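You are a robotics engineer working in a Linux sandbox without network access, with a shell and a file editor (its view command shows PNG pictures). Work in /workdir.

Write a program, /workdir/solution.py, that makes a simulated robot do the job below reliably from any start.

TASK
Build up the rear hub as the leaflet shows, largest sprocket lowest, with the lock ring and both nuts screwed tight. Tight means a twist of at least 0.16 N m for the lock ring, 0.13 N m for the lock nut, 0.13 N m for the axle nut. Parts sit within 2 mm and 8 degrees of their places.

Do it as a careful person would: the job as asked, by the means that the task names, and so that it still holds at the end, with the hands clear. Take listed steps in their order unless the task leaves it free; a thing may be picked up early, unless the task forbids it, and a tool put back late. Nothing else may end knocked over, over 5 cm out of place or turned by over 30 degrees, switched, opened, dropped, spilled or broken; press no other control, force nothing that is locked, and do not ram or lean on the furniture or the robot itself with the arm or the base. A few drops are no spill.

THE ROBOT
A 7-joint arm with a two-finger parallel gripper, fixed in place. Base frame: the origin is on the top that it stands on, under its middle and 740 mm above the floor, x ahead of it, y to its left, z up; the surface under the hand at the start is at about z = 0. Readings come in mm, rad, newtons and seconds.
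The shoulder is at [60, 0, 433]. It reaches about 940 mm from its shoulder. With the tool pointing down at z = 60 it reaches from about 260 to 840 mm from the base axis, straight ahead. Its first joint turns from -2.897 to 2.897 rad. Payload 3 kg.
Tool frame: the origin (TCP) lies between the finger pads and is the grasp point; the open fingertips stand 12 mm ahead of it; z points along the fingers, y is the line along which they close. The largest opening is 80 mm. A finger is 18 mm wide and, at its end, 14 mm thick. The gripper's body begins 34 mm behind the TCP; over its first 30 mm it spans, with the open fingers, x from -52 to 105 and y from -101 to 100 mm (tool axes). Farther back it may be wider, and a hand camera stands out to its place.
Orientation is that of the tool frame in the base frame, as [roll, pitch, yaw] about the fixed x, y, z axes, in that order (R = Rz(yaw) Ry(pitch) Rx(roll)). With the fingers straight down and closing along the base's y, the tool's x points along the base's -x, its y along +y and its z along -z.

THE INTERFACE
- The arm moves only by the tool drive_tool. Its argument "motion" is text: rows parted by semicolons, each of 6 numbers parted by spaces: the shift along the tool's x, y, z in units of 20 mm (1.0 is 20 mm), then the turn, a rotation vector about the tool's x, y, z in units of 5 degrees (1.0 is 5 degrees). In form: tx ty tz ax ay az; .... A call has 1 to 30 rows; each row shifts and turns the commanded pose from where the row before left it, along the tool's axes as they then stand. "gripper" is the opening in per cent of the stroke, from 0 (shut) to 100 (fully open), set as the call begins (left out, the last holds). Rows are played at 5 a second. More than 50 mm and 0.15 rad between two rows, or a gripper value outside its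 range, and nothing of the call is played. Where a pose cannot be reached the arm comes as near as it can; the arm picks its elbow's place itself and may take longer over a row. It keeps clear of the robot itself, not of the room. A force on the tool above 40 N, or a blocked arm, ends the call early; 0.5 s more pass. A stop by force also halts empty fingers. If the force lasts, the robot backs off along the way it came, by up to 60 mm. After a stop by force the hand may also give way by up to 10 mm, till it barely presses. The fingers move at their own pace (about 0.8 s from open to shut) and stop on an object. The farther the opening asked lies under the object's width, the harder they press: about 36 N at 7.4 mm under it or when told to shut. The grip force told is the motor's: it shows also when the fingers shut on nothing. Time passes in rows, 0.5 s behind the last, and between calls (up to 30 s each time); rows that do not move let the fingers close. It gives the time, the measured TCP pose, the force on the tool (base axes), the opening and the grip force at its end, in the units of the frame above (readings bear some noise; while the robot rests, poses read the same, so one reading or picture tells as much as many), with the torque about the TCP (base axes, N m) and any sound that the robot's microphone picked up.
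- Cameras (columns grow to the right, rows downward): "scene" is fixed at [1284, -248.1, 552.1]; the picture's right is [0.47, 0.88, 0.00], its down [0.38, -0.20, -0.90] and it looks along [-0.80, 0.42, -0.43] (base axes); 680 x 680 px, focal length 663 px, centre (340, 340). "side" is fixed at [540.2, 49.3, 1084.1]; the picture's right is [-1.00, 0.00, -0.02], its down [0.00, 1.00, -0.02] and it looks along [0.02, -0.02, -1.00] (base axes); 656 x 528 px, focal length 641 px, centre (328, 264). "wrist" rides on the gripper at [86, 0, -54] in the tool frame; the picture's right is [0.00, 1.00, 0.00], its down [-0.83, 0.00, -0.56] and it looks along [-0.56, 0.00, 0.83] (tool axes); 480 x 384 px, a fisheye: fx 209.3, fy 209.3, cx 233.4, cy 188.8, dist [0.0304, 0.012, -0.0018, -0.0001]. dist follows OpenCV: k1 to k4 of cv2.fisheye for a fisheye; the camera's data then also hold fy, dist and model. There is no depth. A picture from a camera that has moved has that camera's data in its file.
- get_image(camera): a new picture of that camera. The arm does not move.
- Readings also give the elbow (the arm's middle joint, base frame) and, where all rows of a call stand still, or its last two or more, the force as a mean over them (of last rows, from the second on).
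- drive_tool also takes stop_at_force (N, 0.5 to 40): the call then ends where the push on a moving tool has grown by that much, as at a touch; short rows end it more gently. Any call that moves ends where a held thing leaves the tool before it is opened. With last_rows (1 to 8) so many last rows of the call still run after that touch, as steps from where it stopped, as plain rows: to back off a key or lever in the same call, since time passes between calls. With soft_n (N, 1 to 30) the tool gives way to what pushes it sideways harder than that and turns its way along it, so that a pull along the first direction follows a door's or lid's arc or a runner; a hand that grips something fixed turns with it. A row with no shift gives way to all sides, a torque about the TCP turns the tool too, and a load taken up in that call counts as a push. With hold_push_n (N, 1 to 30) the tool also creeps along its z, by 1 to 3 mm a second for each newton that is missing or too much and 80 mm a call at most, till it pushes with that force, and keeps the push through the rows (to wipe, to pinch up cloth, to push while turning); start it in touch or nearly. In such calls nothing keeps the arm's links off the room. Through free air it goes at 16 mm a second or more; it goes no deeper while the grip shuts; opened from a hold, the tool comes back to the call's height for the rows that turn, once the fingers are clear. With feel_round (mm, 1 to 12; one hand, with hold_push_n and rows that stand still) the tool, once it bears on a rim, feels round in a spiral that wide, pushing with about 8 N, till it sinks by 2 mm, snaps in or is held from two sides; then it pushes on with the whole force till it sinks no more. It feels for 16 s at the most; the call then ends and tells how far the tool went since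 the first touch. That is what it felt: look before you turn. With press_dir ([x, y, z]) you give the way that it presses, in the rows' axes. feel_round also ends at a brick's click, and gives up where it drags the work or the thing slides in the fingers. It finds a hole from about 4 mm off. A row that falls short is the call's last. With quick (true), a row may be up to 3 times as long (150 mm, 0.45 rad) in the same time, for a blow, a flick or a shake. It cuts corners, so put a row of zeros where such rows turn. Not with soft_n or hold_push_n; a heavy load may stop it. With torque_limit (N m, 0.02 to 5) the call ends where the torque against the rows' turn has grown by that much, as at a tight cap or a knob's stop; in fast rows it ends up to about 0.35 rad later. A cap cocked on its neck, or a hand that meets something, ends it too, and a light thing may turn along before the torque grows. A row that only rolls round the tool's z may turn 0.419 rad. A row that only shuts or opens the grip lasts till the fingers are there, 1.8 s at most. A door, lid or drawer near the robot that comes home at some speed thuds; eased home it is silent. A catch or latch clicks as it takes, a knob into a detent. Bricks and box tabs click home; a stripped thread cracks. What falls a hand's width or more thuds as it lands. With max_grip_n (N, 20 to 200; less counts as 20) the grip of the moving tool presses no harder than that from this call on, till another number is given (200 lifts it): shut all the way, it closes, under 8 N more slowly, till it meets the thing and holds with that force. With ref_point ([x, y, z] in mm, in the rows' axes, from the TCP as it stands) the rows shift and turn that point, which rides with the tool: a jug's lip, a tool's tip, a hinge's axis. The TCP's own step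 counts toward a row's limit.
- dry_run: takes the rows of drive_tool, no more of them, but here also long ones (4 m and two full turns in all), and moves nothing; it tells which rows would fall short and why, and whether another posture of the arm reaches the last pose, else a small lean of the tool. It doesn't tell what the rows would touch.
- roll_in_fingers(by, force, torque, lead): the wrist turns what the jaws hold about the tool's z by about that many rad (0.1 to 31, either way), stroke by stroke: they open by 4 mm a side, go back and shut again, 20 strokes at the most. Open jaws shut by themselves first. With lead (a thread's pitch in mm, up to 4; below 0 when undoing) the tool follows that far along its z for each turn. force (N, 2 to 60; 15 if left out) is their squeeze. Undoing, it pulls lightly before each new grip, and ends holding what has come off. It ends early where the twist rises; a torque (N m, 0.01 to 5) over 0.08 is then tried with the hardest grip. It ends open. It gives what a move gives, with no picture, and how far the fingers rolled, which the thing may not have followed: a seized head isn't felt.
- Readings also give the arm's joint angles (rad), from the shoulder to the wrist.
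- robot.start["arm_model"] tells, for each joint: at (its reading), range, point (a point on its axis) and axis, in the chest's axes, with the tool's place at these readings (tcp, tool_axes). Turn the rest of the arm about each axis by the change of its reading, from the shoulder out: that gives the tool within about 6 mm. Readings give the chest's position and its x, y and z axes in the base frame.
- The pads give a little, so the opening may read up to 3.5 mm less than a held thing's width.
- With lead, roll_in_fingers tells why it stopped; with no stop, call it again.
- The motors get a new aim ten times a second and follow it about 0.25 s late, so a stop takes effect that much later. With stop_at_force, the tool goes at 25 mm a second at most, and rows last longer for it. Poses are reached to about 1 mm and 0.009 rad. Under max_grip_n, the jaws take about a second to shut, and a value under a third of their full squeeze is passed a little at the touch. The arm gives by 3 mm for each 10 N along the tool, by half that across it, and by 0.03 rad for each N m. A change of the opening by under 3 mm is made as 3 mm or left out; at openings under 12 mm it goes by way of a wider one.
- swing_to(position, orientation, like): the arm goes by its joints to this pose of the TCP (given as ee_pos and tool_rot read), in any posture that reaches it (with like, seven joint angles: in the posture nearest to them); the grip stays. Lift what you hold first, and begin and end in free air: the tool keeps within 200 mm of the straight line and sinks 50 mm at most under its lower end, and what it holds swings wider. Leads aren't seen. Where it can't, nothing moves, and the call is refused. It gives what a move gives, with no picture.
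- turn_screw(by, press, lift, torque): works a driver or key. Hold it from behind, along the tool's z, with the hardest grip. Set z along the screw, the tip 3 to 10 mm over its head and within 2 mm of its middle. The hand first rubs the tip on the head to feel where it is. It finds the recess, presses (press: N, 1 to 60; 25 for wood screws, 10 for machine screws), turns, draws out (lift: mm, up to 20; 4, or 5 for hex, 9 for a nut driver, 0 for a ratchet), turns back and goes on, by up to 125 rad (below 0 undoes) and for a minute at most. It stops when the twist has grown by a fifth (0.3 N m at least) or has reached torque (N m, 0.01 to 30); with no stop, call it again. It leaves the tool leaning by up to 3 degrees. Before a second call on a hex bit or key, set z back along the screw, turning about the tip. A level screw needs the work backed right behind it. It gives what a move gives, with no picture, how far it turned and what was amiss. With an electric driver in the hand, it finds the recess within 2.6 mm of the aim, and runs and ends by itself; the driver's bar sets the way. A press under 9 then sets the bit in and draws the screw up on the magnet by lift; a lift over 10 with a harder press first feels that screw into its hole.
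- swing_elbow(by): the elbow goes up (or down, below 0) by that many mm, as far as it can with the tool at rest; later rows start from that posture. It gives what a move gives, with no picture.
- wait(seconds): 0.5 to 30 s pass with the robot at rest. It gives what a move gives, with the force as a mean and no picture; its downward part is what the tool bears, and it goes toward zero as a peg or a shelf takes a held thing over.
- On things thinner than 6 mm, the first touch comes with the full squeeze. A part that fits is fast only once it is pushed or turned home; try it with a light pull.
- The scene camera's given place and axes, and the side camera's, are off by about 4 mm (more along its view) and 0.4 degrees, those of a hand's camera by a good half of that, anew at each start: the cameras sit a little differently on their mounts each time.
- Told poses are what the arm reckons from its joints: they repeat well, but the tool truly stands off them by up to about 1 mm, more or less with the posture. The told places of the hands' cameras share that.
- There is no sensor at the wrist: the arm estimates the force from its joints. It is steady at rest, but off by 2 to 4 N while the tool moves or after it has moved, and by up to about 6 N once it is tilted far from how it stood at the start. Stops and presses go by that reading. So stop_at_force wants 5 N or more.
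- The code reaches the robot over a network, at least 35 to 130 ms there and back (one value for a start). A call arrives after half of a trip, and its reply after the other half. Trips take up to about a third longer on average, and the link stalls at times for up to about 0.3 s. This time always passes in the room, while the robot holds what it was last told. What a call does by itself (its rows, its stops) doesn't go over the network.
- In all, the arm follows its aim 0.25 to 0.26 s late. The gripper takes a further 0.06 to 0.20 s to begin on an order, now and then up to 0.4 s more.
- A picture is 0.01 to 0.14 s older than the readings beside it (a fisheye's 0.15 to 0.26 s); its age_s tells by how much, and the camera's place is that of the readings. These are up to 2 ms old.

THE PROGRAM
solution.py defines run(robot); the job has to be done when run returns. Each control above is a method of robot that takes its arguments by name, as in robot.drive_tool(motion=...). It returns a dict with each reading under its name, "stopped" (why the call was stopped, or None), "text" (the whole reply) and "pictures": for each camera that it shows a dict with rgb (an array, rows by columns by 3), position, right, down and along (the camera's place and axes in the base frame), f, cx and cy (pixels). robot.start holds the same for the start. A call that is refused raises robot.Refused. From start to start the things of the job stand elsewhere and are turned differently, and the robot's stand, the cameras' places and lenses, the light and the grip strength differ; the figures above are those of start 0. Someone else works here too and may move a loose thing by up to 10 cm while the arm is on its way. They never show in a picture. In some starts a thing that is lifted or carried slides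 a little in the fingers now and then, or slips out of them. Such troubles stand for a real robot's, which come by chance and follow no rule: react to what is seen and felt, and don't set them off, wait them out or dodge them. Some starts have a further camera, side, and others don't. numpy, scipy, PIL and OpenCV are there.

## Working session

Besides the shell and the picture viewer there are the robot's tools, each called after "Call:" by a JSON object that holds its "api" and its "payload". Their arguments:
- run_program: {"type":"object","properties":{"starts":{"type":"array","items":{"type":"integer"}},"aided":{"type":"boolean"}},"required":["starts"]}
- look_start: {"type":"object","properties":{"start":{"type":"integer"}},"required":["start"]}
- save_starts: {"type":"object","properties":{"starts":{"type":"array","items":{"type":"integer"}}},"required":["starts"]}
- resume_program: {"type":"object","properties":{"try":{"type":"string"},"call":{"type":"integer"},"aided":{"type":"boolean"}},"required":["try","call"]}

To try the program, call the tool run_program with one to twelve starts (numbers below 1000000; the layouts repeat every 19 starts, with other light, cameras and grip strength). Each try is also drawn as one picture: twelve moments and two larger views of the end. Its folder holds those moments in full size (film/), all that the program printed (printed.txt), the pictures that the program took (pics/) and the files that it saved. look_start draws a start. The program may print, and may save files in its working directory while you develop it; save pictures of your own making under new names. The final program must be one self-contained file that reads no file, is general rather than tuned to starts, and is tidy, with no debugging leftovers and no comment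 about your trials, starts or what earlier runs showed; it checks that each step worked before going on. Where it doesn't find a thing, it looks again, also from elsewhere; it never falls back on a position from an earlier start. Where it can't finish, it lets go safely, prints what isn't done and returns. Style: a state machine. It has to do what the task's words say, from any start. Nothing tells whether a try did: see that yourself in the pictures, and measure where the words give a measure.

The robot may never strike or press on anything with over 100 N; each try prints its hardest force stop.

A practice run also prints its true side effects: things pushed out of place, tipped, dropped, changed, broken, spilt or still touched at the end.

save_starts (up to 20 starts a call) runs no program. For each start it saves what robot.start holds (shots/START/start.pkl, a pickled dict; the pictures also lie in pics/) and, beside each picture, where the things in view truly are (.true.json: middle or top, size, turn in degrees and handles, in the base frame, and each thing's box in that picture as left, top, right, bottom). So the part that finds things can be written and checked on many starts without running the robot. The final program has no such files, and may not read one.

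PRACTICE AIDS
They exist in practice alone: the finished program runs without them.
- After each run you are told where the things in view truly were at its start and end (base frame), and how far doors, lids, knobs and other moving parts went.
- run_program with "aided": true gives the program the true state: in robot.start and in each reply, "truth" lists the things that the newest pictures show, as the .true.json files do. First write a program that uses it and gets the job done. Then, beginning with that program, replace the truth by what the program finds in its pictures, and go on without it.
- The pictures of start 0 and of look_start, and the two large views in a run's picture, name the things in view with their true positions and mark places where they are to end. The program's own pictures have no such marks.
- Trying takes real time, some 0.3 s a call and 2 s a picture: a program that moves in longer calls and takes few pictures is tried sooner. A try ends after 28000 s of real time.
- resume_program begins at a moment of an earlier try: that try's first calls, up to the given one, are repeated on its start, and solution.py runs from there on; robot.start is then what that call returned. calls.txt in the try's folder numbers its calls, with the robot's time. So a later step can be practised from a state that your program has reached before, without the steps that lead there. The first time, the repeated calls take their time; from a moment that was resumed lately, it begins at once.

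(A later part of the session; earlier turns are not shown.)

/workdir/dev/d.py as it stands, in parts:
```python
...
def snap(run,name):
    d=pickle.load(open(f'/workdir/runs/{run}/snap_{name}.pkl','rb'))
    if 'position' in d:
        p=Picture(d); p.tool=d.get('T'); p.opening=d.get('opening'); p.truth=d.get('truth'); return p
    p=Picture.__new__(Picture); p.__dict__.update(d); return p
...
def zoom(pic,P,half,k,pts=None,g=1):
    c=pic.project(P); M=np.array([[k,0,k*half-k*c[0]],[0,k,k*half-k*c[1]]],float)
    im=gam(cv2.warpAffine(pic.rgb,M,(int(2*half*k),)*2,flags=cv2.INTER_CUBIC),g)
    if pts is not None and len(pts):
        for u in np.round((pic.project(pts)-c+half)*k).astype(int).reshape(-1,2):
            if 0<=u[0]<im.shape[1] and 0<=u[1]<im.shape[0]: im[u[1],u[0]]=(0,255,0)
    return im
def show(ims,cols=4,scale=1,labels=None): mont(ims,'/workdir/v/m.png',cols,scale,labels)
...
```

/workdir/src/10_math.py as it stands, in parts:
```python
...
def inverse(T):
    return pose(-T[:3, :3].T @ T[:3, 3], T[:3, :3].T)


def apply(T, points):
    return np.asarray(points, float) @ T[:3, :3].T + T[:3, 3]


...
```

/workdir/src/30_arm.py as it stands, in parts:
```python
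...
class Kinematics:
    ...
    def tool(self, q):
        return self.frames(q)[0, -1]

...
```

```bash
cd /workdir; sed -n 331,620p src/60_job.py; cat dev/log.py dev/x3.py dev/x4.py dev/ed.py dev/lg2.sh
```

```text
                                    [rolled[0], hover, T, shifted(T, 60 * EZ)], grip))
        _, poses, grip = arm.choose(options)
        arm.grip(self.small_opening())
        tilt = 0.01 if part.pose[2, 2] > 0.995 else 3
        self.measure_part(self.look_twice(poses), (1.5, 1.5, 0.7 + tilt / 3, tilt, tilt, 5 if part.kind == 'nut' else 0.01))
        T = part.pose @ grip
        arm.move(T @ pose((0, 0, -25)))
        self.close_on(T, 60, -7 * T[:3, 2])

    def take_upright(self):
        part = self.part
        balls = hand_balls(self.small_opening())
        grips = [(0, grip) for grip in upright_grips(part)
                 if self.arm.kin.in_range(part.pose @ grip) and self.room.hand_clearance(part.pose @ grip, balls, (part.name,))[0] > 0.5]
        if part.pose[2, 2] < 0.995 or not grips:
            return self.take_slanted
        self.take_small(grips)
        return self.onto_axle

    def take_slanted(self):
        """Take a small part that lies tilted, on its side or far out, to stand it on the board."""
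        part = self.part
        balls, grips = hand_balls(self.small_opening()), []
        reaches = np.arange(-1, 8.0)
        for shallow in slanted_grips(part):
            if not self.arm.kin.in_range(part.pose @ shallow):
                continue
            deeper = np.array([shallow @ pose((0, 0, reach)) for reach in reaches])
            free = np.cumprod(self.room.hand_clearance(part.pose @ deeper, balls, (part.name,)) > 1.0).astype(bool)
            options = [(max(0, 1 - pad_overlap(part, grip) / 5) * 4 + abs(inverse(grip)[0, 3]) / 12
                        + off_flats(part, grip) / 2 + standing_poses(part, grip, balls)[0], grip) for grip in deeper[free][::-2] if pad_overlap(part, grip) > 2]
            grips += [min(options, key=lambda option: option[0])] if options else []
        self.take_small(grips)
        return self.stand_up

    def stand_up(self):
        """Set the held part down on its base at a free place of the board."""
        arm, part = self.arm, self.part
        _, tool = standing_poses(part, inverse(self.held), arm.balls()[:-len(arm.load)])
        options = []
        for (x, y), yaw in itertools.product(STAGES, range(0, 360, 30)):
            T = self.board @ pose((x, y, BOARD_TOP), turn(EZ, yaw)) @ tool
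            room = self.room.distance(apply(self.board, (x, y, 16)), ('table', 'board'))
            if room > 35 and self.room.hand_clearance(shifted(T, 5 * EZ), hand_balls(self.small_opening()))[0] > 5:
                options.append((0.1 * gap(T, arm.T)[1] + max(0, 60 - room) / 30, [shifted(T, 40 * EZ), T]))
        above, T = arm.choose(options)[1]
        arm.go([above, T])
        arm.move(shifted(T, 4 * EZ), rest=1)
        stopped = arm.drive(shifted(T, -0.5 * EZ), step=1, stop_at_force=5)
        note('set down', stopped, arm.T[:3, 3] - T[:3, 3])
        point = (arm.T @ self.held)[:3, 3]
        arm.grip(self.small_opening() + 4)
        self.let_go()
        arm.move(shifted(arm.aim, 35 * EZ))
        score, part.pose = self.recognise(part, point, self.close_ups(point))
        self.furnish()
        return self.fetch

    def let_go(self):
        self.held, self.arm.load, self.arm.level = None, np.zeros((0, 4)), False

    # ------------------------------------------------------------ states: onto the axle

    def measure_small(self, picture):
        """Where a small part sits in the fingers; its size is left free, so that it tells nothing of the depth."""
        part, held = self.part, self.held

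        def place(x):
            return pose(held[:3, 3] + x[:3], rotmat(np.radians(x[3:6])) @ held[:3, :3])

        sight = Sight(picture, part.shape, lambda x: picture.tool @ place(x) @ np.diag([1 + x[6]] * 3 + [1]), self.blockers(picture, part.name))
        fit = Fit([sight], (0.7, 1.2, 0.9, 1, 2, 4 if part.kind == 'nut' else 0.01, 0.03), search=3000)
        note('held', fit, place(fit.x)[:3, 3])
        if fit.score < 0.25:
            raise Trouble('the %s is not in the hand' % part.name)
        self.held = place(fit.x * (1, 1, 1, 0, 0, 1, 0))

    def onto_axle(self):
        arm, part = self.arm, self.part
        above, options = TIP + part.below + 5, []
        for phase, roll in itertools.product(range(0, 360, 30), (-90, 90)):
            poses = [self.tool_for(above, phase + roll), self.tool_for(above, phase), self.tool_for(part.seat, phase)]
            options.append((0.1 * gap(poses[0], arm.T)[1], poses, phase))
        _, poses, part.phase = arm.choose(options)
        pictures = self.look_twice(poses)
        self.measure_hub(pictures)
        self.measure_small(pictures[-1])
        return self.try_axle

    def try_axle(self):
        arm, part = self.arm, self.part
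        entry = (RIM if part.name == 'lock ring' else TIP) + part.below
        arm.settle(self.tool_for(entry + 2.5, part.phase))
        arm.look()
        stopped = arm.drive(shifted(arm.aim, (part.seat - 1 - entry - 2.5) * EZ), step=1.5, stop_at_force=6)
        note('pushed', stopped, self.held_on_hub(), 'entry', entry, 'seat', part.seat, arm.reply['force'], arm.opening)
        arm.look()
        if part.twist:
            for i in range(8):
                reply = arm._note(arm.robot.roll_in_fingers(by=8 if i < 2 else 25, force=15, torque=1.4 * part.twist, lead=1.0 if part.name == 'lock ring' else 1.25))
                arm.aim = arm.T
                note('rolled', reply['text'].replace('\n', ' | ')[:700], self.held_on_hub(), sorted(reply))
                arm.look()
                if 'twist' in reply['text'] and i > 0 or arm.T[2, 3] < 176:
                    break
        arm.grip(self.small_opening())
        self.let_go()
        arm.move(self.hub @ pose((0, 0, TIP + 22), self.hub[:3, :3].T @ arm.aim[:3, :3]), rest=1)
        arm.look()
        self.stack.append(part)
        self.furnish()
        return self.next_part

    # ------------------------------------------------------------ states: onto the freehub

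    def tool_for(self, height, phase, x=0.0, y=0.0):
        """The tool pose that puts the held part on the hub's axis at this height."""
        return self.hub @ pose((x, y, height), turn(EZ, phase)) @ inverse(self.held)

    def lowest(self, phase, opening):
        """The least height to which the open hand can bring the part."""
        heights = np.arange(RIM + 2, max(self.part.seat, 140), -0.5)
        clear = self.room.hand_clearance([self.tool_for(h, phase) for h in heights], hand_balls(opening))
        free = np.cumprod(clear > 0.6).astype(bool)
        return heights[free][-1] if free[0] else None

    def plan_threading(self, opening, before, after):
        """Choose from which side the hand brings the part; before and after are its offsets (tool frame)."""
        part, options = self.part, []
        for phase in np.arange(0, 360, SPLINE if part.teeth else 20):
            low = self.lowest(phase, opening)
            if low is not None:
                above, deep = self.tool_for(TIP + 12, phase), self.tool_for(low, phase)
                poses = [above @ pose(before), above, deep, deep @ pose(after), shifted(deep @ pose(after), 70 * EZ)]
                options.append((0.1 * max(0, low - 155) + 0.1 * gap(above, self.arm.T)[1], poses, phase))
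        _, poses, part.phase = self.arm.choose(options)
        self.arm.go(poses)

    def held_on_hub(self):
        """Where the held part's origin is in the hub's frame."""
        return apply(inverse(self.hub), (self.arm.T @ self.held)[:3, 3])

    def work_onto_splines(self, low):
        """Push the held part down the freehub; where it catches, circle and twist it under a light load."""
        arm, part = self.arm, self.part
        arm.settle(self.tool_for(RIM + 3, part.phase))
        slack = arm.aim @ inverse(arm.T)
        x = y = 0.0
        for size in (1.0, 1.4, 1.4, 1.9, 1.9, 2.5, 2.5, None):
            here = self.held_on_hub()
            stopped = arm.drive(shifted(arm.aim, (low - here[2] - 0.5) * EZ), step=1.5, stop_at_force=6)
            here = self.held_on_hub()
            note('   ->', stopped, here, 'low', low, arm.reply['force'])
            if here[2] < low + 0.8 or here[2] < 154:
                return
            if size is None:
                break
            if here[2] < RIM - 1.8:
                x, y, size = here[0], here[1], 0.5
            spiral = [(*heading(40 * i)[:2] * size * min(1, i / 12), 0) for i in range(1, 20)]
            twists = [(0, 0, share * (1.5 + size)) for share in (0.5, 1, 0.5, 0, -0.5, -1, -0.5, 0)] if part.teeth else [(0, 0, 0)]
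            arm.drive(*[slack @ self.tool_for(here[2] - 1.0, part.phase + spin, x + dx, y + dy)
                        for dx, dy, spin in spiral + twists], stop_at_force=12)
            note('   wiggle', self.held_on_hub(), arm.reply['force'], arm.opening)
        if here[2] > 156.5:
            raise Trouble('the %s does not go on' % part.name)

    def thread_plate(self):
        arm, part = self.arm, self.part
        after = (0, 0, -26)
        self.plan_threading(1.8, (-47, 0, -37), after)
        pictures = [arm.look()]
        arm.move(self.tool_for(TIP + 12, part.phase), rest=1)
        pictures.append(arm.look())
        self.measure_hub(pictures)
        arm.move(self.tool_for(TIP + 12, part.phase), self.tool_for(RIM + 8, part.phase), step=25, rest=1)
        pictures.append(arm.look())
        self.measure_hub(pictures)
        self.work_onto_splines(max(self.lowest(part.phase, 1.8), 150))
        arm.grip(5.5)
        released = arm.aim
        arm.move(released @ pose(after), step=8)
        over = shifted(released @ pose((0, 0, -10)), 22 * EZ)
        arm.move(shifted(arm.aim, 22 * EZ), over, opening=1, rest=1)
        stopped = arm.drive(shifted(over, (self.hub[2, 3] + part.seat + 18 - over[2, 3]) * EZ), step=4, stop_at_force=8)
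        note('tap', stopped, arm.T[2, 3] - part.seat)
        arm.move(shifted(released @ pose((0, 0, -20)), 45 * EZ), rest=1)
        return self.check_seat

    def measure_held(self, pictures):
        """Where the held part and the hub are, from the same pictures."""
        part, held = self.part, self.held
        sights = [Sight(picture, part.shape, lambda x, T=picture.tool: T @ held @ nudge(x), self.blockers(picture, part.name))
                  for picture in pictures]
        fit = Fit(sights, (1.5, 1.5, 1, 3, 3, 3 if part.teeth else 0.1), search=4000)
        note('held', fit)
        if fit.score < 0.25:
            raise Trouble('the %s is not in the hand' % part.name)
        self.held = held @ nudge(fit.x)

    def thread_ring(self):
        arm, part = self.arm, self.part
        opening = min(80, 2 * part.radius + 8)
        back = self.held[:3, :3] @ unit(inverse(self.held)[:3, :3] @ -EZ * (1, 1, 0))
        after = 30 * self.held[:3, 2] + 75 * back
        self.plan_threading(opening, 55 * back, 0 * after)
        pictures = [arm.look()]
        arm.move(self.tool_for(TIP + 12, part.phase), rest=1)
        pictures.append(arm.look())
        self.measure_held(pictures)
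        self.measure_hub(pictures)
        arm.move(self.tool_for(TIP + 12, part.phase), self.tool_for(RIM + 8, part.phase), step=25, rest=1)
        pictures.append(arm.look())
        self.measure_held(pictures[-1:])
        self.measure_hub(pictures)
        self.work_onto_splines(self.lowest(part.phase, opening) or RIM)
        self.measure_held([arm.look()])
        arm.grip(opening)
        arm.move(shifted(arm.aim, 25 * EZ), arm.aim @ pose(after), rest=1)
        return self.check_seat

    def find_on_freehub(self, pictures):
        """The part's pose in the hub's frame: on its seat or caught higher up."""
        part, fits = self.part, []
        blockers = [self.blockers(picture, part.name) for picture in pictures]
        for height in np.arange(part.seat, RIM + 4, 3.0):
            start = self.hub @ pose((0, 0, height), turn(EZ, part.phase))
            tilt = 1.0 if height == part.seat else 5.0
            sights = [Sight(picture, part.shape, lambda x, T=start: T @ nudge(x), solids) for picture, solids in zip(pictures, blockers)]
            fits.append(Fit(sights, (0.4, 0.4, 1.2, tilt, tilt, 1.5), search=600, rounds=2, most=400))
        best = max(fits, key=lambda fit: fit.score)
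        note('seat', best, np.array([fit.score for fit in fits]))
        if best.score < 0.22:
            raise Trouble('the %s is not on the hub' % part.name)
        return inverse(self.hub) @ best.sights[0].place(best.x)

    def check_seat(self):
        arm, part = self.arm, self.part
        self.held, arm.load, arm.level = None, np.zeros((0, 4)), False
        picture = arm.look()
        part.pose = self.hub @ pose((0, 0, part.seat))
        self.furnish()
        self.measure_hub([picture])
        found = self.find_on_freehub([picture])
        part.pose = self.hub @ found
        self.furnish()
        if found[2, 3] > part.seat + 1.6:
            return self.press_down
        self.stack.append(part)
        self.furnish()
        return self.next_part

    def press_down(self):
        """Push a part that has caught on the splines down, one finger on its high side."""
        arm, part = self.arm, self.part
        self.presses = getattr(self, 'presses', 0) + 1
        if self.presses > 8:
            raise Trouble('too many presses')
        found, opening = inverse(self.hub) @ part.pose, 38
        options = []
        for around, lean in itertools.product(range(0, 360, 15), (45, 55)):
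            R = rim_grip(around, lean, 5)[:3, :3]
            tips = pose(-R @ (-9, 0, 12), R)
            above, deep = (self.hub @ shifted(tips, height * EZ) for height in (RIM + 14, part.seat + part.above))
            if self.room.hand_clearance([above, shifted(deep, 3 * EZ)], hand_balls(opening), (part.name,)).min() > 0.5:
                options.append((abs(unit(found[:2, 2]) @ heading(around)[:2]), [above, deep], None))
        _, (above, deep), _ = arm.choose(options)
        arm.grip(opening)
        arm.go([above, deep])
        stopped = arm.drive(deep, step=3, stop_at_force=14)
        note('press', stopped, arm.T[2, 3] - deep[2, 3])
        arm.move(above, rest=1)
        return self.check_seat


def note(*things):
    pass


def run(robot):
    Job(robot).run()


# ================================================================ dev layer
import time,pickle,os,traceback
np.set_printoptions(precision=2, suppress=True, linewidth=220)
_log=open('log.txt','w') if os.getcwd()!='/workdir' else None
_J={'n':0,'job':None,'fits':0}
def _fmt(t):
    if isinstance(t,Fit): return 'x%s err%s score %.2f sup %.0f'%(t.x,t.error,t.score,t.support)
    if isinstance(t,(float,np.floating)): return '%.2f'%t
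    return str(t)
def note(*things):
    j=_J['job']; extra=''
    for t in things:
        if isinstance(t,Fit) and t.sights:
            _J['fits']+=1; extra=' #%d'%_J['fits']
            pickle.dump([(getattr(s.picture,'n',None),s.samples(t.x,1200)[1:3]) for s in t.sights],open('fit_%04d.pkl'%_J['fits'],'wb'))
    print('%6.1f c%d'%(j.arm.reply['t'],_J.get('calls',0)),*[_fmt(t) for t in things],extra,file=_log,flush=True)
_look=Arm.look
def _logged_look(self,camera='wrist'):
    p=_look(self,camera); _J['n']+=1; p.n=_J['n']; j=_J['job']
    d=dict(p.__dict__); d.update(truth=self.seen.get('truth'),q=self.q,hub=j.hub,board=j.board,held=j.held,part=j.part and j.part.name,stack=[(x.name,getattr(x,'phase',0)) for x in j.stack],poses={x.name:x.pose for x in j.parts})
    pickle.dump(d,open('snap_%d.pkl'%p.n,'wb'))
    msg=''
    if j.part is not None and j.hub is not None and self.seen.get('truth'):
        guess=(self.T@j.held) if j.held is not None else j.part.pose
        key='spacer' if j.part.kind=='spacer' else j.part.name.split()[-1]
        c=[t for t in self.seen['truth'] if t['name'].endswith(key) and abs(t['size'][0]-2*j.part.radius)<3]
        if c and guess is None: guess=j.hub@pose((0,0,j.part.seat))
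        if c:
            t=min(c,key=lambda t:np.linalg.norm(t['centre']-guess[:3,3]))
            msg='TRUE-guess %s z %d yaw %.0f (guess %.1f) tilt %d'%(t['centre']-guess[:3,3],t['centre'][2],t['yaw'],bearing(guess[:3,0]),t['tilt'])
    note('  pic',p.n,camera,msg); return p
Arm.look=_logged_look
class _Counting:
    def __init__(s,r): s._r=r; s.start=r.start; s.Refused=r.Refused
    def __getattr__(s,n):
        f=getattr(s._r,n)
        def g(**k):
            _J['calls']=_J.get('calls',0)+1; d=f(**k)
            if n!='get_image':
                snd=[l for l in d['text'].split('\n') if 'sound' in l or 'hear' in l or 'microphone' in l]
                if d['stopped'] or snd or n in ('roll_in_fingers',): note('   ',n,(d['stopped'] or '')[:150],snd,d['text'].split('\n')[0][:300] if n=='roll_in_fingers' else '')
            return d
        return g
def _wrap(name):
    f=getattr(Job,name)
    def g(self,*a,**k):
        if j_limit(self): raise RuntimeError('limit')
        note('==',name,self.part.name if self.part else '','real %.0f cpu %.0f'%(time.time()-_J['t0'],time.process_time()))
        pickle.dump(_state(self),open('state_%04d.pkl'%_J.get('calls',0),'wb'))
        return f(self,*a,**k)
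    g.__name__=name; setattr(Job,name,g)
def _state(j):
    a=j.arm
    return dict(board=j.board,hub=j.hub,held=j.held,part=j.part and j.part.name,stack=[p.name for p in j.stack],parts={p.name:(p.pose,getattr(p,'phase',0)) for p in j.parts},mount=a.mount,told=a.told_mount,aim=a.aim,load=a.load,level=a.level)
for _n in STATES_TO_LOG: _wrap(_n)
def run(robot):
    _J['t0']=time.time(); j=Job(_Counting(robot)); _J['job']=j
    try: j.run()
    except Exception:
        note(traceback.format_exc()); print(traceback.format_exc().split('\n')[-2])
        try: j.arm.look(); j.arm.look('scene')
        except Exception: pass
    print('stack',len(j.stack),'real %.0f'%(time.time()-_J['t0']))
def _restore(j,path):
    s=pickle.load(open(path,'rb')); by={p.name:p for p in j.parts}; a=j.arm
    if s['board'] is not None: j.set_board(s['board'])
    j.hub=s['hub']; j.held=s['held']; j.part=by.get(s['part']); j.stack=[by[n] for n in s['stack']]
    for n,(T,ph) in s['parts'].items(): by[n].pose=T; by[n].phase=ph
    a.mount=s['mount']; a.told_mount=s['told']; a.aim=s['aim']; a.load=s['load']; a.level=s['level']
    j.furnish()
def _experiment(f,path=None):
    def run(robot):
        _J['t0']=time.time()
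        if path and 'arm_model' not in robot.start:
            st=pickle.load(open('/workdir/shots/%s/start.pkl'%path.split('start')[1].split('/')[0],'rb'))
            s=dict(st); s.update({k:v for k,v in robot.start.items() if k!='pictures'})
        else: s=robot.start
        c=_Counting(robot); c.start=s
        if 'wrist' not in s.get('pictures',{}): s['pictures']=pickle.load(open('/workdir/shots/0/start.pkl','rb'))['pictures']
        j=Job(c); _J['job']=j
        if path: _restore(j,path)
        try: f(j)
        except Exception:
            note(traceback.format_exc()); print(traceback.format_exc().split('\n')[-2])
    return run
def j_limit(j): return j.scans>_J.get('scans',3) or j.arm.reply['t']>_J.get('tmax',2500)
_old_kit=kit
def kit():
    parts=_old_kit()
    for p in parts[:14]: p.skip=True
    return parts
_old_kit=kit
def kit():
    parts=_old_kit()
    for p in parts[:14]: p.skip=True
    return parts
def _short(r): return ' | '.join(l for l in r['text'].split('\n') if not l.startswith(('t:','tool_rot','force','joint','elbow','chest','finger_f','mean')))
def try_axle(self):
    arm, part = self.arm, self.part
    entry = (RIM if part.name == 'lock ring' else TIP) + part.below
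    low=max(part.seat-1,entry-7)
    if part.name!='lock ring':
      for off in ((2,0),(0,-1.5),(-2.2,1.5)):
        arm.settle(self.tool_for(entry + 2, part.phase,*off))
        note('before',off,self.held_on_hub())
        r=arm._note(arm.robot.drive_tool(motion='0 0 0 0 0 0; 0 0 0 0 0 0',hold_push_n=6,feel_round=4)); arm.aim=arm.T
        note('FEEL',self.held_on_hub(),'entry',entry,_short(r))
        arm.move(shifted(arm.aim,(entry+5-self.held_on_hub()[2])*EZ),step=6)
        p=arm.look(); self.measure_hub([p]); self.measure_small(p)
    arm.settle(self.tool_for(entry + 2, part.phase))
    stopped = arm.drive(shifted(arm.aim, (part.seat - 1 - entry - 2) * EZ), step=1.5, stop_at_force=6)
    note('pushed', stopped, self.held_on_hub(), 'entry', entry, 'seat', part.seat, arm.reply['force'], arm.opening)
    if self.held_on_hub()[2]>entry-3 and part.name!='lock ring':
        r=arm._note(arm.robot.drive_tool(motion='0 0 0 0 0 0; 0 0 0 0 0 0',hold_push_n=6,feel_round=4)); arm.aim=arm.T
        note('FEEL',self.held_on_hub(),'entry',entry,_short(r))
    arm.look()
    if part.twist:
        for i in range(6):
            r = arm._note(arm.robot.roll_in_fingers(by=25, force=15, torque=0.2, lead=1.0)); arm.aim = arm.T
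            note('ROLL',_short(r))
            if 'twist' in r['text'] or 'nothing' in r['text']: break
        arm.look()
        for tq in (0.3,0.45,0.7,1.2):
            r = arm._note(arm.robot.roll_in_fingers(by=0.6, force=40, torque=tq, lead=1.0)); arm.aim = arm.T
            note('ROLL',tq,_short(r)); p=arm.look()
            try: self.held,h=None,self.held; self.measure_hub([p]); note('hubyaw',bearing(self.hub[:3,0])); self.held=h
            except Trouble: note('hub lost'); self.held=h
            if 'twist' not in r['text']: break
    arm.grip(self.small_opening())
    self.let_go()
    arm.move(self.hub @ pose((0, 0, TIP + 22), self.hub[:3, :3].T @ arm.aim[:3, :3]), rest=1)
    arm.look()
    self.stack.append(part)
    self.furnish()
    return self.next_part
Job.try_axle=try_axle; _wrap('try_axle')
_next=Job.next_part
Job.next_part=lambda self: None if len(self.stack)>=5 else _next(self)
def sub(f,a,b):
    f='/workdir/'+f; s=open(f).read(); assert a in s,(f,a); open(f,'w').write(s.replace(a,b,1))
def cut(f,a,b,new):
    f='/workdir/'+f; s=open(f).read(); i=s.index(a); k=s.index(b,i); open(f,'w').write(s[:i]+new+s[k:])
#!/bin/bash
grep -v "flat x\|other x\|settle\|pic \|== search\|next_part\|== fetch\|as much as was asked\|roll_in_fingers\|^  File\|^    " runs/$1/log.txt | sed 's/  */ /g; s/\[ /[/g; s/err\[[^]]*\] //; s/ real .*//; s/ t: .*ee_pos: / /; s/| tool_rot.*mean force:/F/; s/| opening.*fingers rolled/ rolled/; s/\[.chest axes.*//; s/the twist at the wrist rose to the torque asked for/TORQUE/' | awk -v p="$2" '$0~p{f=1} f' | cut -c1-${4:-200} | head -${3:-40}
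```

View /workdir/start0/pics/000_scene.png

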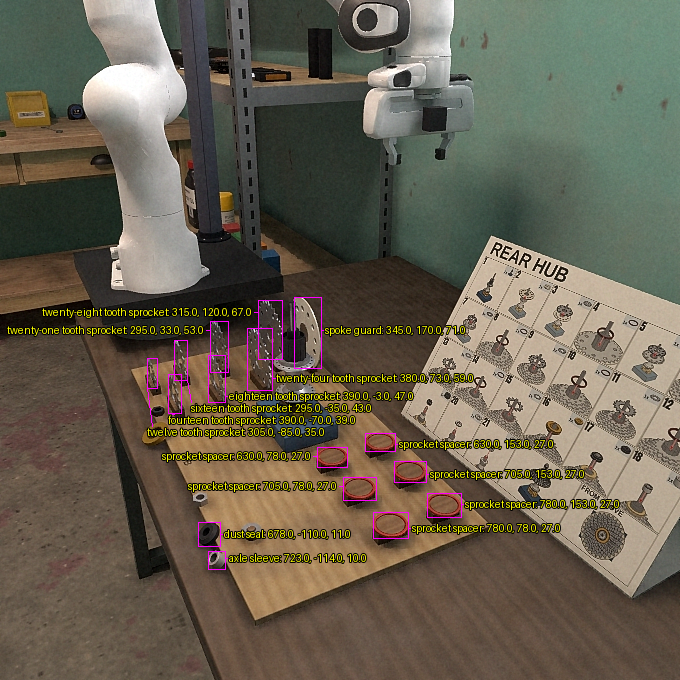

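```bash
cd /workdir; ls runs | tail -30; ls dev; sed -n 1,80p dev/d.py; cat dev/t26.py dev/t27.py dev/t14.py dev/t11.py
```

```text
012_start10
012_start17
012_start4
012_start6
013_start1
013_start11
013_start14
013_start17
013_start4
013_start6
014_start0
015_start20
015_start21
015_start22
015_start24
015_start26
015_start27
015_start28
015_start31
015_start32
015_start34
015_start35
015_start37
016_start21
016_start24
016_start32
016_start37
017_start20
017_start24
017_start37
base.py
build.sh
cam.py
d.py
e1.py
e2.py
e3.py
e4.py
e5.py
e6.py
ed.py
ins.py
kin.py
lg.sh
lg2.sh
log.py
mock.py
mockfit.py
mont.py
mv.py
rec.py
t1.py
t10.py
t11.py
t12.py
t13.py
t14.py
t15.py
t16.py
t17.py
t18.py
t19.py
t2.py
t20.py
t21.py
t22.py
t23.py
t24.py
t25.py
t26.py
t27.py
t3.py
t4.py
t5.py
t6.py
t7.py
t8.py
t9.py
x.py
x1.py
x2.py
x3.py
x4.py
import sys,os,glob,pickle,cv2,numpy as np
sys.path.insert(0,'/workdir/dev')
from mont import mont
np.set_printoptions(precision=2,suppress=True,linewidth=200)
for f in sorted(glob.glob('/workdir/src/*.py')): exec(compile(open(f).read(),f,'exec'))
def snap(run,name):
    d=pickle.load(open(f'/workdir/runs/{run}/snap_{name}.pkl','rb'))
    if 'position' in d:
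        p=Picture(d); p.tool=d.get('T'); p.opening=d.get('opening'); p.truth=d.get('truth'); return p
    p=Picture.__new__(Picture); p.__dict__.update(d); return p
def rect(pic,T,w,h,res):
    u=(np.arange(int(w*res))+.5)/res-w/2; v=h/2-(np.arange(int(h*res))+.5)/res
    P=apply(T,np.stack(np.broadcast_arrays(u[None,:],v[:,None],0.),-1))
    uv=pic.project(P).astype(np.float32)
    return cv2.remap(pic.rgb,uv[...,0],uv[...,1],cv2.INTER_CUBIC)
def gam(x,g=.6): return (255*(x/255.)**g).astype(np.uint8)
def grid(im,w,h,res,st=10,o=(0,0)):
    im=im.copy()
    for y in np.arange(np.ceil((o[1]-h/2)/st)*st,o[1]+h/2,st):
        r=int((h/2-(y-o[1]))*res); im[r:r+1,::4]=(0,255,255); cv2.putText(im,'%g'%y,(0,r),0,.4,(255,255,0))
    for x in np.arange(np.ceil((o[0]-w/2)/st)*st,o[0]+w/2,st):
        c=int((x-o[0]+w/2)*res); im[::4,c:c+1]=(0,255,255); cv2.putText(im,'%g'%x,(c,10),0,.4,(255,255,0))
    return im
def zoom(pic,P,half,k,pts=None,g=1):
    c=pic.project(P); M=np.array([[k,0,k*half-k*c[0]],[0,k,k*half-k*c[1]]],float)
    im=gam(cv2.warpAffine(pic.rgb,M,(int(2*half*k),)*2,flags=cv2.INTER_CUBIC),g)
    if pts is not None and len(pts):
        for u in np.round((pic.project(pts)-c+half)*k).astype(int).reshape(-1,2):
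            if 0<=u[0]<im.shape[1] and 0<=u[1]<im.shape[0]: im[u[1],u[0]]=(0,255,0)
    return im
def show(ims,cols=4,scale=1,labels=None): mont(ims,'/workdir/v/m.png',cols,scale,labels)
if os.path.exists('/workdir/v/m.png'): os.remove('/workdir/v/m.png')
def overlay(fit,half=None,size=400,g=.7,which=None):
    out=[]
    for s in fit.sights if which is None else [fit.sights[i] for i in which]:
        pts,pix,n,o=s.samples(fit.x,1500)
        if not len(pix): out.append(np.zeros((size,size,3),np.uint8)); continue
        c=(pix.min(0)+pix.max(0))/2; h=half or (pix.max(0)-pix.min(0)).max()/2+6; k=size/2/h
        im=gam(cv2.warpAffine(s.picture.rgb,np.array([[k,0,k*h-k*c[0]],[0,k,k*h-k*c[1]]],float),(size,size),flags=cv2.INTER_CUBIC),g)
        off,st=s.picture.edges_across(pix,n,3); near=(st*np.exp(-.5*(off/.7)**2)).max(1)
        for u,w in zip(np.round((pix-c+h)*k).astype(int),near):
            if 0<=u[0]<size and 0<=u[1]<size: im[u[1],u[0]]=(0,255,0) if w>.35 else (255,0,255)
        out.append(im)
    return out
def step6(x): return pose(x[:3],rotmat(np.radians(x[3:6])))
def scale(r,z=1,y=None): return np.diag([r,r if y is None else y,z,1.])
def rectangle(x,y): return [(-x,-y),(x,-y),(x,y),(-x,y)]
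def pics14():
    x=pickle.load(open('/workdir/v/cal14.pkl','rb')); out={}
    for run in ('010_start14','004_start14'):
        for f in sorted(glob.glob(f'/workdir/runs/{run}/snap_*.pkl')):
            n=os.path.basename(f)[5:-4]; p=snap(run,n)
            if p.dist is None: continue
            p.T=p.T@step6(x[:6]); p.opening=p.opening or 80; out[n]=p
    return out,pose((520+x[6],75+x[7],0))
def fitview(run,nums,which=-1,half=None,size=400,g=.7,centre=None):
    """overlay of logged fits (same picture) """
    sets=[pickle.load(open(f'/workdir/runs/{run}/fit_{n:04d}.pkl','rb'))[which] for n in nums]
    pic=snap(run,sets[0][0]); pix=np.vstack([s[1][0] for s in sets]); n=np.vstack([s[1][1] for s in sets])
    p0=sets[0][1][0]
    c=(p0.min(0)+p0.max(0))/2 if centre is None else np.array(centre,float); h=half or (p0.max(0)-p0.min(0)).max()/2+6; k=size/2/h
    im=gam(cv2.warpAffine(pic.rgb,np.array([[k,0,k*h-k*c[0]],[0,k,k*h-k*c[1]]],float),(size,size),flags=cv2.INTER_CUBIC),g)
    off,st=pic.edges_across(pix,n,3); near=(st*np.exp(-.5*(off/.7)**2)).max(1)
    for u,w in zip(np.round((pix-c+h)*k).astype(int),near):
        if 0<=u[0]<size and 0<=u[1]<size: cv2.circle(im,tuple(map(int,u)),size//500,(0,255,0) if w>.35 else (255,0,255),-1)
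    return im
exec(open('/workdir/dev/t14.py').read().split("if __name__")[0])
import re
r=sys.argv[1]; ims=[];lab=[]; on=False
for l in open(f'/workdir/runs/{r}/log.txt'):
    if '== ' in l: on='try_axle' in l and any(k in l for k in sys.argv[2:])
    m=re.search(r'pic (\d+) wrist',l)
    if m and on:
        p=snap(r,m.group(1)); z=170 if 'ring' in p.part else 200
        ims.append(zoom(p,apply(p.hub,(0,0,z)),50,2,None,.6)); lab.append(m.group(1))
show(ims,7,1,lab)
exec(open('/workdir/dev/t14.py').read().split("if __name__")[0])
def height(r,n,name=None,zs=None):
    p=snap(r,n); j=restore(r,p); part=j.part if name is None else [x for x in j.parts if x.name==name][0]; j.held=None
    part.pose=None; j.room.things[part.name]=[]
    j.measure_hub([p]); best=None
    for z in zs or np.arange(part.seat-1,part.seat+14,2.5):
      for a in ((0,20,40) if part.kind=='nut' else (0,)):
        T=j.hub@pose((0,0,z),turn(EZ,a))
        f=Fit([Sight(p,part.shape,lambda x:T@nudge(x),j.blockers(p,part.name))],(.1,.1,1.2,.5,.5,8),search=400)
        if best is None or f.score>best[0]: best=(f.score,z+f.x[2],(a+f.x[5]+bearing(j.hub[:3,0]))%60,j.hub[2,3],bearing(j.hub[:3,0]),p.tool[2,3])
    return best
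if __name__=='__main__':
  for n in (26,27,28,29,30,56,57,58,59,60,61,68,74,75,76,77,78,79):
    print(n,snap('016_start32',n).part,'score %.2f z %.2f spin %.0f hubz %.2f hubyaw %.1f tcp %.1f'%height('016_start32',n))
exec(open('/workdir/dev/d.py').read())
import cam
def note(*a): pass
def restore(r,p):
    class R: start=cam.start(int(r.split('start')[1])%19)
    j=Job(R); j.set_board(p.board); j.hub=p.hub; by={x.name:x for x in j.parts}
    for n,T in p.poses.items(): by[n].pose=T
    for n,ph in p.stack: by[n].phase=ph; j.stack.append(by[n])
    j.part=by.get(p.part); j.held=p.held; j.furnish(); return j
if __name__=='__main__':
  ims=[]
  for r in sorted(glob.glob('/workdir/runs/012_*')):
    r=os.path.basename(r)
    for n in range(2,60):
        try: p=snap(r,n)
        except: break
        if p.dist is None and p.held is not None and 'spacer' not in p.part and p.part[:2] in('sp','28','24','21'):
            w=snap(r,n-1); j=restore(r,p); part=j.part; p.tool=w.tool
            P=w.tool@j.held; hub=j.hub
            right,down=p.T[:3,0],p.T[:3,1]
            def cam_(x): return pose(right*x[0]+down*x[1])
            s=[Sight(p,j.hub_shape,lambda x:cam_(x)@hub,j.blockers(p,'hub','board'))]
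            s+=[Sight(p,q.shape,lambda x,q=q:cam_(x)@q.pose,j.blockers(p,q.name)) for q in j.stack if q.kind!='spacer']
            s+=[Sight(p,part.shape,lambda x:cam_(x)@P,j.blockers(p,part.name))]
            f0=Fit(s,(6,6),search=2000)
            s[-1]=Sight(p,part.shape,lambda x:cam_(x)@pose(w.tool[:3,0]*x[2]+w.tool[:3,2]*x[3]+EZ*x[5])@P@pose(R=turn(EZ,x[4])),j.blockers(p,part.name))
            f=Fit(s,(.7,.7,2,2,2 if part.teeth else .1,.3),x=np.r_[f0.x,0,0,0,0])
            print(r[4:],p.part[:2],f.x,f.error[2:5],'%.2f'%f.score,'view.z %.2f dist %.0f'%(unit((hub[:3,3]-p.eye)*(1,1,0))@w.tool[:3,2],np.linalg.norm(hub[:3,3]-p.eye)))
            if p.part[:2]=='24':
                pts=np.vstack([apply(q.place(f.x),q.samples(f.x,1500)[0]) for q in s]); ims+=[zoom(p,hub[:3,3]+130*EZ,60,2.5,None,.7),zoom(p,hub[:3,3]+130*EZ,60,2.5,pts,.7)]
  show(ims[::2]+ims[1::2],5)
exec(open('/workdir/dev/d.py').read())
import cam
def job(i):
    class R: start=cam.start(i)
    j=Job(R); o,Rr=cam.board_true(i); j.set_board(pose(o,Rr)); return j
def why(j,poses):
    r=j.room; Q=r.kin.postures(poses[0],None,100)
    if not len(Q): return 'no IK'
    paths,ok=r.kin.follow(Q,poses); paths=paths[ok]
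    if not len(paths): return 'no follow'
    flat=paths.reshape(-1,7); c=r.arm_clearance(flat).reshape(paths.shape[:2]).min(1); s=r.kin.slack(paths).min(1); n=r.kin.dexterity(flat).reshape(paths.shape[:2]).min(1)
    i=np.argmax(np.minimum(c/35,1)+np.minimum(s/.35,1)+np.minimum(n/.2,1)); return 'c%.0f s%.2f n%.2f'%(c[i],s[i],n[i])
if __name__=='__main__':
  for i in (0,17,4,6,10,12):
    j=job(i); print(i,j.arm.kin.shoulder)
    for part in j.parts:
        if part.kind!='plate': continue
        out=[]
        for flip in (1,-1):
          for off in (-15,0,15):
            T=part.pose@face_grip(part,85+off,flip); out.append(why(j,[shifted(T,32*EZ),T,shifted(T,110*EZ)]))
        print('  ',part.name[:8],out); part.pose=None; j.furnish()
```

```bash
cd /workdir; grep -n -B12 -A12 "40 N\|above 40\|force on the tool" runs/017_start24/log.txt | cut -c1-260 | head -60
```

```text
103- 200.2 c96 settle [-0.09  0.24  0.33] 0.16 
104- 201.9 c97 gripped 39.80 23.60 [-0.12 -0.23 10.83] 
105- 203.4 c98 == onto_axle lock ring real 253 cpu 97 
106- 207.4 c102   pic 29 wrist  
107- 209.2 c104   pic 30 wrist  
108- 209.2 c104 hub x[ 0.21 -0.15 -0.15 -0.35] err[0.06 0.06 0.15 0.17] score 0.55 sup 620  #47
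109- 209.2 c104 held x[ 0.11 -1.03  0.17  0.34  0.32 -0.    0.01] err[0.59 0.08 0.44 0.36 0.32 0.01 0.01] score 0.63 sup 180 [-0.01 -1.25 11.  ]  #48
110- 209.2 c104 == try_axle lock ring real 263 cpu 98 
111- 211.6 c105 settle [ 0.26  0.48 -0.34] 0.30 
112- 213.0 c106 settle [-0.14 -0.62  0.16] 0.49 
113- 214.5 c107 settle [-0.14  0.38  0.46] 0.25 
114- 215.8 c108 settle [-0.34 -0.02 -0.44] 0.25 
115: 215.8 c109     drive_tool stopped in row 3: the force on the tool changed by as much as was asked; the commanded pose now lies on the row's line, as far along as the tool got []  
116- 217.1 c109 pushed True [  0.85   0.5  167.86] entry 168.90 seat 164.20 [-4.8, -2.0, 3.3] 39.80 
117- 217.1 c110   pic 31 wrist  
118- 217.1 c111     roll_in_fingers  [] t: 281.1 
119- 281.1 c111 ROLL ee_pos: [287.9, -462.9, 177.7] | wrist_torque: [-0.1, -0.33, -0.13] | opening: 60.5 | fingers rolled: 17.628 | strokes: 7 
120- 281.1 c112     roll_in_fingers the twist at the wrist rose to the torque asked for [] t: 304.4 
121- 304.4 c112 ROLL ee_pos: [286.3, -463.0, 177.7] | wrist_torque: [-0.03, -0.24, -0.14] | opening: 60.5 | fingers rolled: 0.733 | strokes: 2 | stopped: the twist at the wrist rose to the torque asked for 
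122- 304.4 c113   pic 32 wrist  
123- 304.4 c114     roll_in_fingers the twist at the wrist rose to the torque asked for [] t: 317.5 
124- 317.5 c114 ROLL 0.30 ee_pos: [286.3, -463.0, 177.5] | wrist_torque: [-0.01, -0.57, -0.16] | opening: 60.5 | fingers rolled: 0.017 | strokes: 2 | stopped: the twist at the wrist rose to the torque asked for 
125- 317.5 c115   pic 33 wrist  
126- 317.5 c115 hub x[-0.45 -0.26  0.06  0.26] err[0.12 0.06 0.2  0.18] score 0.48 sup 280  #49
127- 317.5 c115 hubyaw 134.68 
--
129- 324.8 c116 ROLL 0.45 ee_pos: [286.5, -462.8, 177.6] | wrist_torque: [-0.31, -0.46, -0.03] | opening: 60.5 | fingers rolled: 0.593 | strokes: 1 
130- 324.8 c117   pic 34 wrist  
131- 324.8 c117 hub x[0.06 0.08 0.23 0.11] err[0.11 0.06 0.19 0.17] score 0.52 sup 301  #50
132- 324.8 c117 hubyaw 134.79 
133- 327.5 c120   pic 35 wrist  
134- 327.5 c120 == next_part lock ring real 434 cpu 99 
135- 327.5 c120 == fetch dust seal real 434 cpu 99 
136- 327.5 c120 == take_upright dust seal real 434 cpu 99 
137- 337.7 c128   pic 36 wrist TRUE-guess [0.44 1.1  2.6 ] z 13 yaw 135 (guess 0.0) tilt 0 
138- 339.6 c130   pic 37 wrist TRUE-guess [0.44 1.1  2.6 ] z 13 yaw 135 (guess 0.0) tilt 0 
139- 339.6 c130 dust seal x[ 0.19 -0.17  0.04  0.   -0.    0.  ] err[0.11 0.09 0.13 0.01 0.01 0.01] score 0.49 sup 129  #51
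140- 342.1 c132 settle [ 0.56 -0.03  0.06] 0.19 
141: 342.1 c133     drive_tool stopped in row 4: the force on the tool passed its limit at 40 N (the readings are from after the stop); the commanded pose is now the measured one []  
142- 343.6 c133 Traceback (most recent call last):
143-  File "solution.py", line 1759, in run
144-    try: j.run()
145-         ~~~~~^^
146-  File "solution.py", line 1109, in run
147-    state = state()
148-  File "solution.py", line 1751, in g
149-    return f(self,*a,**k)
150-  File "solution.py", line 1433, in take_upright
151-    self.take_small(grips)
152-    ~~~~~~~~~~~~~~~^^^^^^^
153-  File "solution.py", line 1424, in take_small
154-    self.close_on(T, 60, -7 * T[:3, 2])
155-    ~~~~~~~~~~~~~^^^^^^^^^^^^^^^^^^^^^^
156-  File "solution.py", line 1332, in close_on
157-    arm.settle(T, 0.35, run_up)
158-    ~~~~~~~~~~^^^^^^^^^^^^^^^^^
159-  File "solution.py", line 919, in settle
160-    self.move(shifted(aim, run_up), shifted(aim, run_up / 2), aim, rest=1)
161-    ~~~~~~~~~^^^^^^^^^^^^^^^^^^^^^^^^^^^^^^^^^^^^^^^^^^^^^^^^^^^^^^^^^^^^^
162-  File "solution.py", line 913, in move
```

```bash
cd /workdir; tail -8 runs/017_start24/log.txt | cut -c1-200; cat > dev/t28.py <<'E'
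exec(open('/workdir/dev/t14.py').read().split("if __name__")[0])
r='017_start24'; ims=[]
p0=snap(r,37); P=p0.poses['dust seal']
print(apply(inverse(p0.board),P[:3,3]), P[:3,2])
for n in (36,37,38,39):
    p=snap(r,n); ims.append(zoom(p,P[:3,3],90 if n<39 else 60,2 if n<39 else 3,None,.6)); 
    if p.tool is not None: print(n,apply(inverse(p.board),p.tool[:3,3]),p.tool[:3,2],p.opening)
show(ims,4)
E
python dev/t28.py
```

```text
    self.move(shifted(aim, run_up), shifted(aim, run_up / 2), aim, rest=1)
    ~~~~~~~~~^^^^^^^^^^^^^^^^^^^^^^^^^^^^^^^^^^^^^^^^^^^^^^^^^^^^^^^^^^^^^
  File "solution.py", line 913, in move
    raise Trouble('the arm was stopped: ' + self.reply['stopped'])
<run_path>.Trouble: the arm was stopped: stopped in row 4: the force on the tool passed its limit at 40 N (the readings are from after the stop); the commanded pose is now the measured one
 
 343.6 c134   pic 38 wrist TRUE-guess [0.26 1.27 2.56] z 13 yaw 135 (guess 0.0) tilt 0 
 343.6 c135   pic 39 scene TRUE-guess [0.26 1.27 2.56] z 13 yaw 135 (guess 0.0) tilt 0 
[185.44 -74.26  10.34] [0. 0. 1.]
36 [185.18 -75.01  61.39] [-0. -0. -1.] 35.5
37 [185.59 -73.43  61.26] [-0.  0. -1.] 35.5
38 [186.15 -72.57  21.44] [-0.  0. -1.] 35.5
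```

View /workdir/v/m.png

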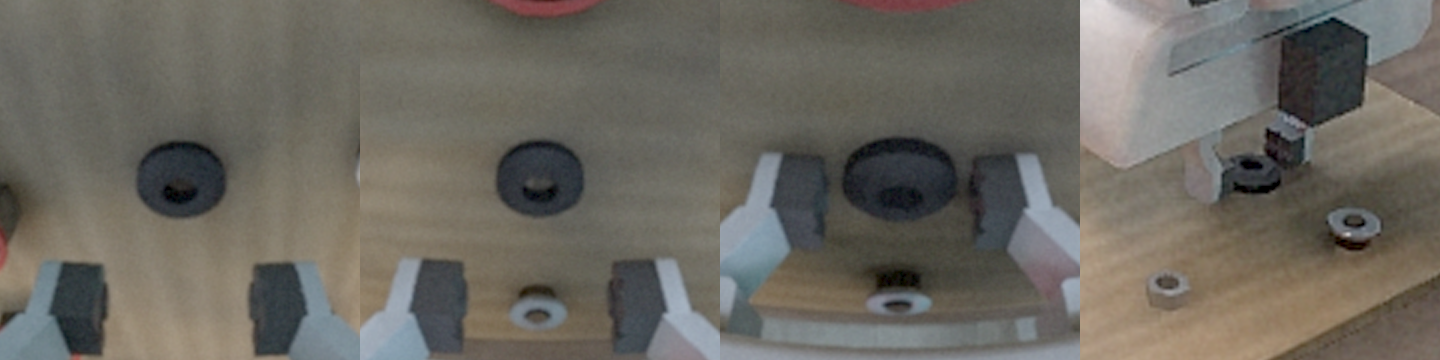

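```bash
cd /workdir; for r in runs/015_* runs/016_* runs/017_*; do echo $r; grep "== try_axle\|pushed\| held x\|gripped\|FEEL\|before" $r/log.txt | sed 's/  */ /g; s/\[ /[/g; s/err\[[^]]*\] //; s/ real .*//; s/^ *[0-9.]* c[0-9]* //; s/held x\[[^]]*\]/held/; s/ sup [0-9]*//; s/ #.*//; s/entry.*seat [0-9.]*//; s/entry.*ee_pos.*//' | tr '\n' ';' | sed 's/gripped/\n  g/g; s/== try_axle//g' | cut -c1-330; echo; done 2>/dev/null | grep -v "^$" | head -90
```

```text
runs/015_start20
runs/015_start21
runs/015_start22
runs/015_start24
runs/015_start26
runs/015_start27
runs/015_start28
runs/015_start31
runs/015_start32
runs/015_start34
runs/015_start35
runs/015_start37
runs/016_start21
  g 39.30 33.80 [-0.29 0.1 10.16] ;held score 0.69; lock ring;pushed True [-0.29 0.58 167.75]  [-1.2, 1.1, 0.2] 39.30 ;
  g 21.60 33.10 [3.92 -0.31 7.63] ;
  g 21.60 33.80 [-0.28 -0.59 10.95] ;held score 0.32; dust seal;pushed True [0.05 0.01 212.09]  [0.1, 0.7, 0.6] 21.40 ;
  g 16.00 33.90 [0.12 -0.21 9.19] ;held score 0.58; axle sleeve;pushed True [-0.56 -0.19 214.52]  [-0.6, 0.4, 1.1] 16.00 ;
  g 16.40 34.00 [0.02 0.21 10.11] ;held score 0.52; lock nut;pushed True [0.11 0.32 213.89]  [0.1, 0.2, 1.9] 16.40 ;
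  g 21.40 33.90 [-0.17 -0.14 9.35] ;held score 0.54; washer;pushed True [0.15 0.85 213.19]  [-1.1, 0.7, 0.7] 21.40 ;
runs/016_start24
  g 40.00 23.10 [-0.21 -0.15 7.86] ;
  g 39.60 22.90 [0.18 -0.05 10.54] ;held score 0.62; lock ring;pushed True [-0.09 0.49 168.16]  [-1.3, -1.0, 2.6] 39.60 ;
  g 22.80 22.30 [-0.13 -0.08 11.21] ;held score 0.32; dust seal;pushed True [0.24 -0.23 211.23]  [-3.6, -0.4, 2.2] 22.60 ;
  g 16.20 22.80 [0.07 -0.23 8.85] ;held score 0.48; axle sleeve;pushed True [-0.15 -0.37 213.77]  [-1.1, -0.2, 3.5] 16.20 ;
runs/016_start32
  g 39.00 45.00 [-0.23 0.12 10.5 ] ;held score 0.67; lock ring;pushed True [-0.48 -0.09 168.47]  [0.4, -0.6, -2.3] 39.00 ;
  g 20.20 44.90 [-0.15 0.06 10.74] ;held score 0.32; dust seal;pushed True [-0.85 1. 210.67]  [-0.6, 0.8, -1.3] 25.10 ;
  g 15.70 45.10 [0.33 0.11 11.56] ;
  g 15.90 44.90 [0.17 -0.29 9.57] ;held score 0.62; axle sleeve;pushed False [-0.9 0.53 181.65]  [3.3, -0.8, 1.1] 15.90 ;
  g 16.30 45.10 [0.1 0.17 9.66] ;held score 0.46; lock nut;pushed True [0.01 -0.03 196.98]  [-0.8, 1.2, 0.1] 16.30 ;
  g 21.40 44.60 [0.05 0.51 9. ] ;held score 0.54; washer;pushed True [0.15 -0.39 211.66]  [-0.1, -0.2, 0.3] 21.40 ;
  g 16.30 44.50 [-0.25 -0.07 9.67] ;held score 0.68; axle nut;pushed True [0.14 0.71 213.37]  [-1.7, -0.3, -0.1] 16.30 ;
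runs/016_start37
  g 39.50 21.90 [0.35 0.08 10.71] ;held score 0.66; lock ring;pushed True [0.85 0.06 169.13]  [0.2, -2.0, 1.4] 39.50 ;
  g 22.80 21.90 [-0.2 0.11 10.93] ;held score 0.40; dust seal;pushed True [-0.08 0.05 211.72]  [1.7, -0.9, 1.7] 22.80 ;
  g 15.70 22.10 [0.21 -0.07 9.05] ;held score 0.53; axle sleeve;pushed True [1.62 0.08 180.73]  [0.1, -0.2, 2.0] 15.70 ;
runs/017_start20
  g 39.40 26.20 [-0.18 0.04 10.3 ] ;held score 0.79 [-0.35 1.76 9.95]; lock ring;pushed True [-1.36 -0.11 168.19]  [-2.5, 0.1, 1.7] 39.20 ;
  g 23.40 19.40 [-0.11 0.3 11.46] ;held score 0.34 [-0.43 1.99 11.04]; dust seal;before (2, 0) [2.08 -0.03 214.78] ;FEEL [-1.81 -3.55 168.18] ;held score 0.42 [-0.7 1.69 10.32];before (0, -1.5) [-0.34 -1.5 214.65] ;FEEL [-0.74 -2.4 169.45] ;held score 0.39 [-0.94 1.7 9.73];before (-2.2, 1.5) [-2.1 1.52 214.13] ;FEEL [-1.21 -2.73
  g 16.00 26.00 [0.19 -0.05 8.9 ] ;held score 0.47 [0.24 1.63 9.04]; axle sleeve;before (2, 0) [2.14 0.15 218.04] ;FEEL [1.46 -0.82 180.15] ;held score 0.49 [0.19 1.69 8.92];before (0, -1.5) [-0.54 -1.75 217.8 ] ;FEEL [0.62 -0.6 180.29] ;held score 0.50 [0.15 1.73 8.82];before (-2.2, 1.5) [-2.05 0.86 217.47] ;FEEL [1.17 0.46 180
  g 16.40 25.80 [-0.16 -0.12 9.88] ;held score 0.44 [0.17 1.47 10.53]; lock nut;before (2, 0) [1.96 0.5 216.45] ;FEEL [-0.12 -2.71 197.56] ;held score 0.47 [0.46 1.64 11.11];before (0, -1.5) [0.03 -1.8 216.42] ;FEEL [-0.55 -2.99 196.92] ;held score 0.45 [0.92 1.66 12.11];before (-2.2, 1.5) [-1.45 1.37 216.4 ] ;FEEL [-0.11 -2.84 
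  g 21.60 25.70 [-0.06 0.07 9.32] ;held score 0.69 [-0.22 1.75 8.85]; washer;before (2, 0) [1.93 0.08 213.22] ;FEEL [-1.32 -0. 207.73] ;held score 0.19 [-0.15 1.39 9.25];
runs/017_start24
  g 40.10 23.20 [0.07 0.2 5.92] ;
  g 39.80 23.60 [-0.12 -0.23 10.83] ;held score 0.63 [-0.01 -1.25 11. ]; lock ring;pushed True [0.85 0.5 167.86]  [-4.8, -2.0, 3.3] 39.80 ;
runs/017_start37
  g 39.50 22.10 [-0.1 0.18 11.62] ;held score 0.60 [0.24 0.57 12.09]; lock ring;pushed True [0.11 0.06 166.5 ]  [0.6, -0.7, 1.2] 39.50 ;
  g 26.90 2.00 [0.47 -0.62 11.38] ;held score 0.51 [0.53 0.47 11.42]; dust seal;before (2, 0) [1.84 0.72 214.27] ;FEEL [2.36 -0.58 204.67] ;held score 0.26 [0.32 0.48 11.7 ];before (0, -1.5) [-0.11 -1.68 214.95] ;FEEL [0.74 -0.81 169.05] ;held score 0.15 [0.23 0.47 11.72];
```

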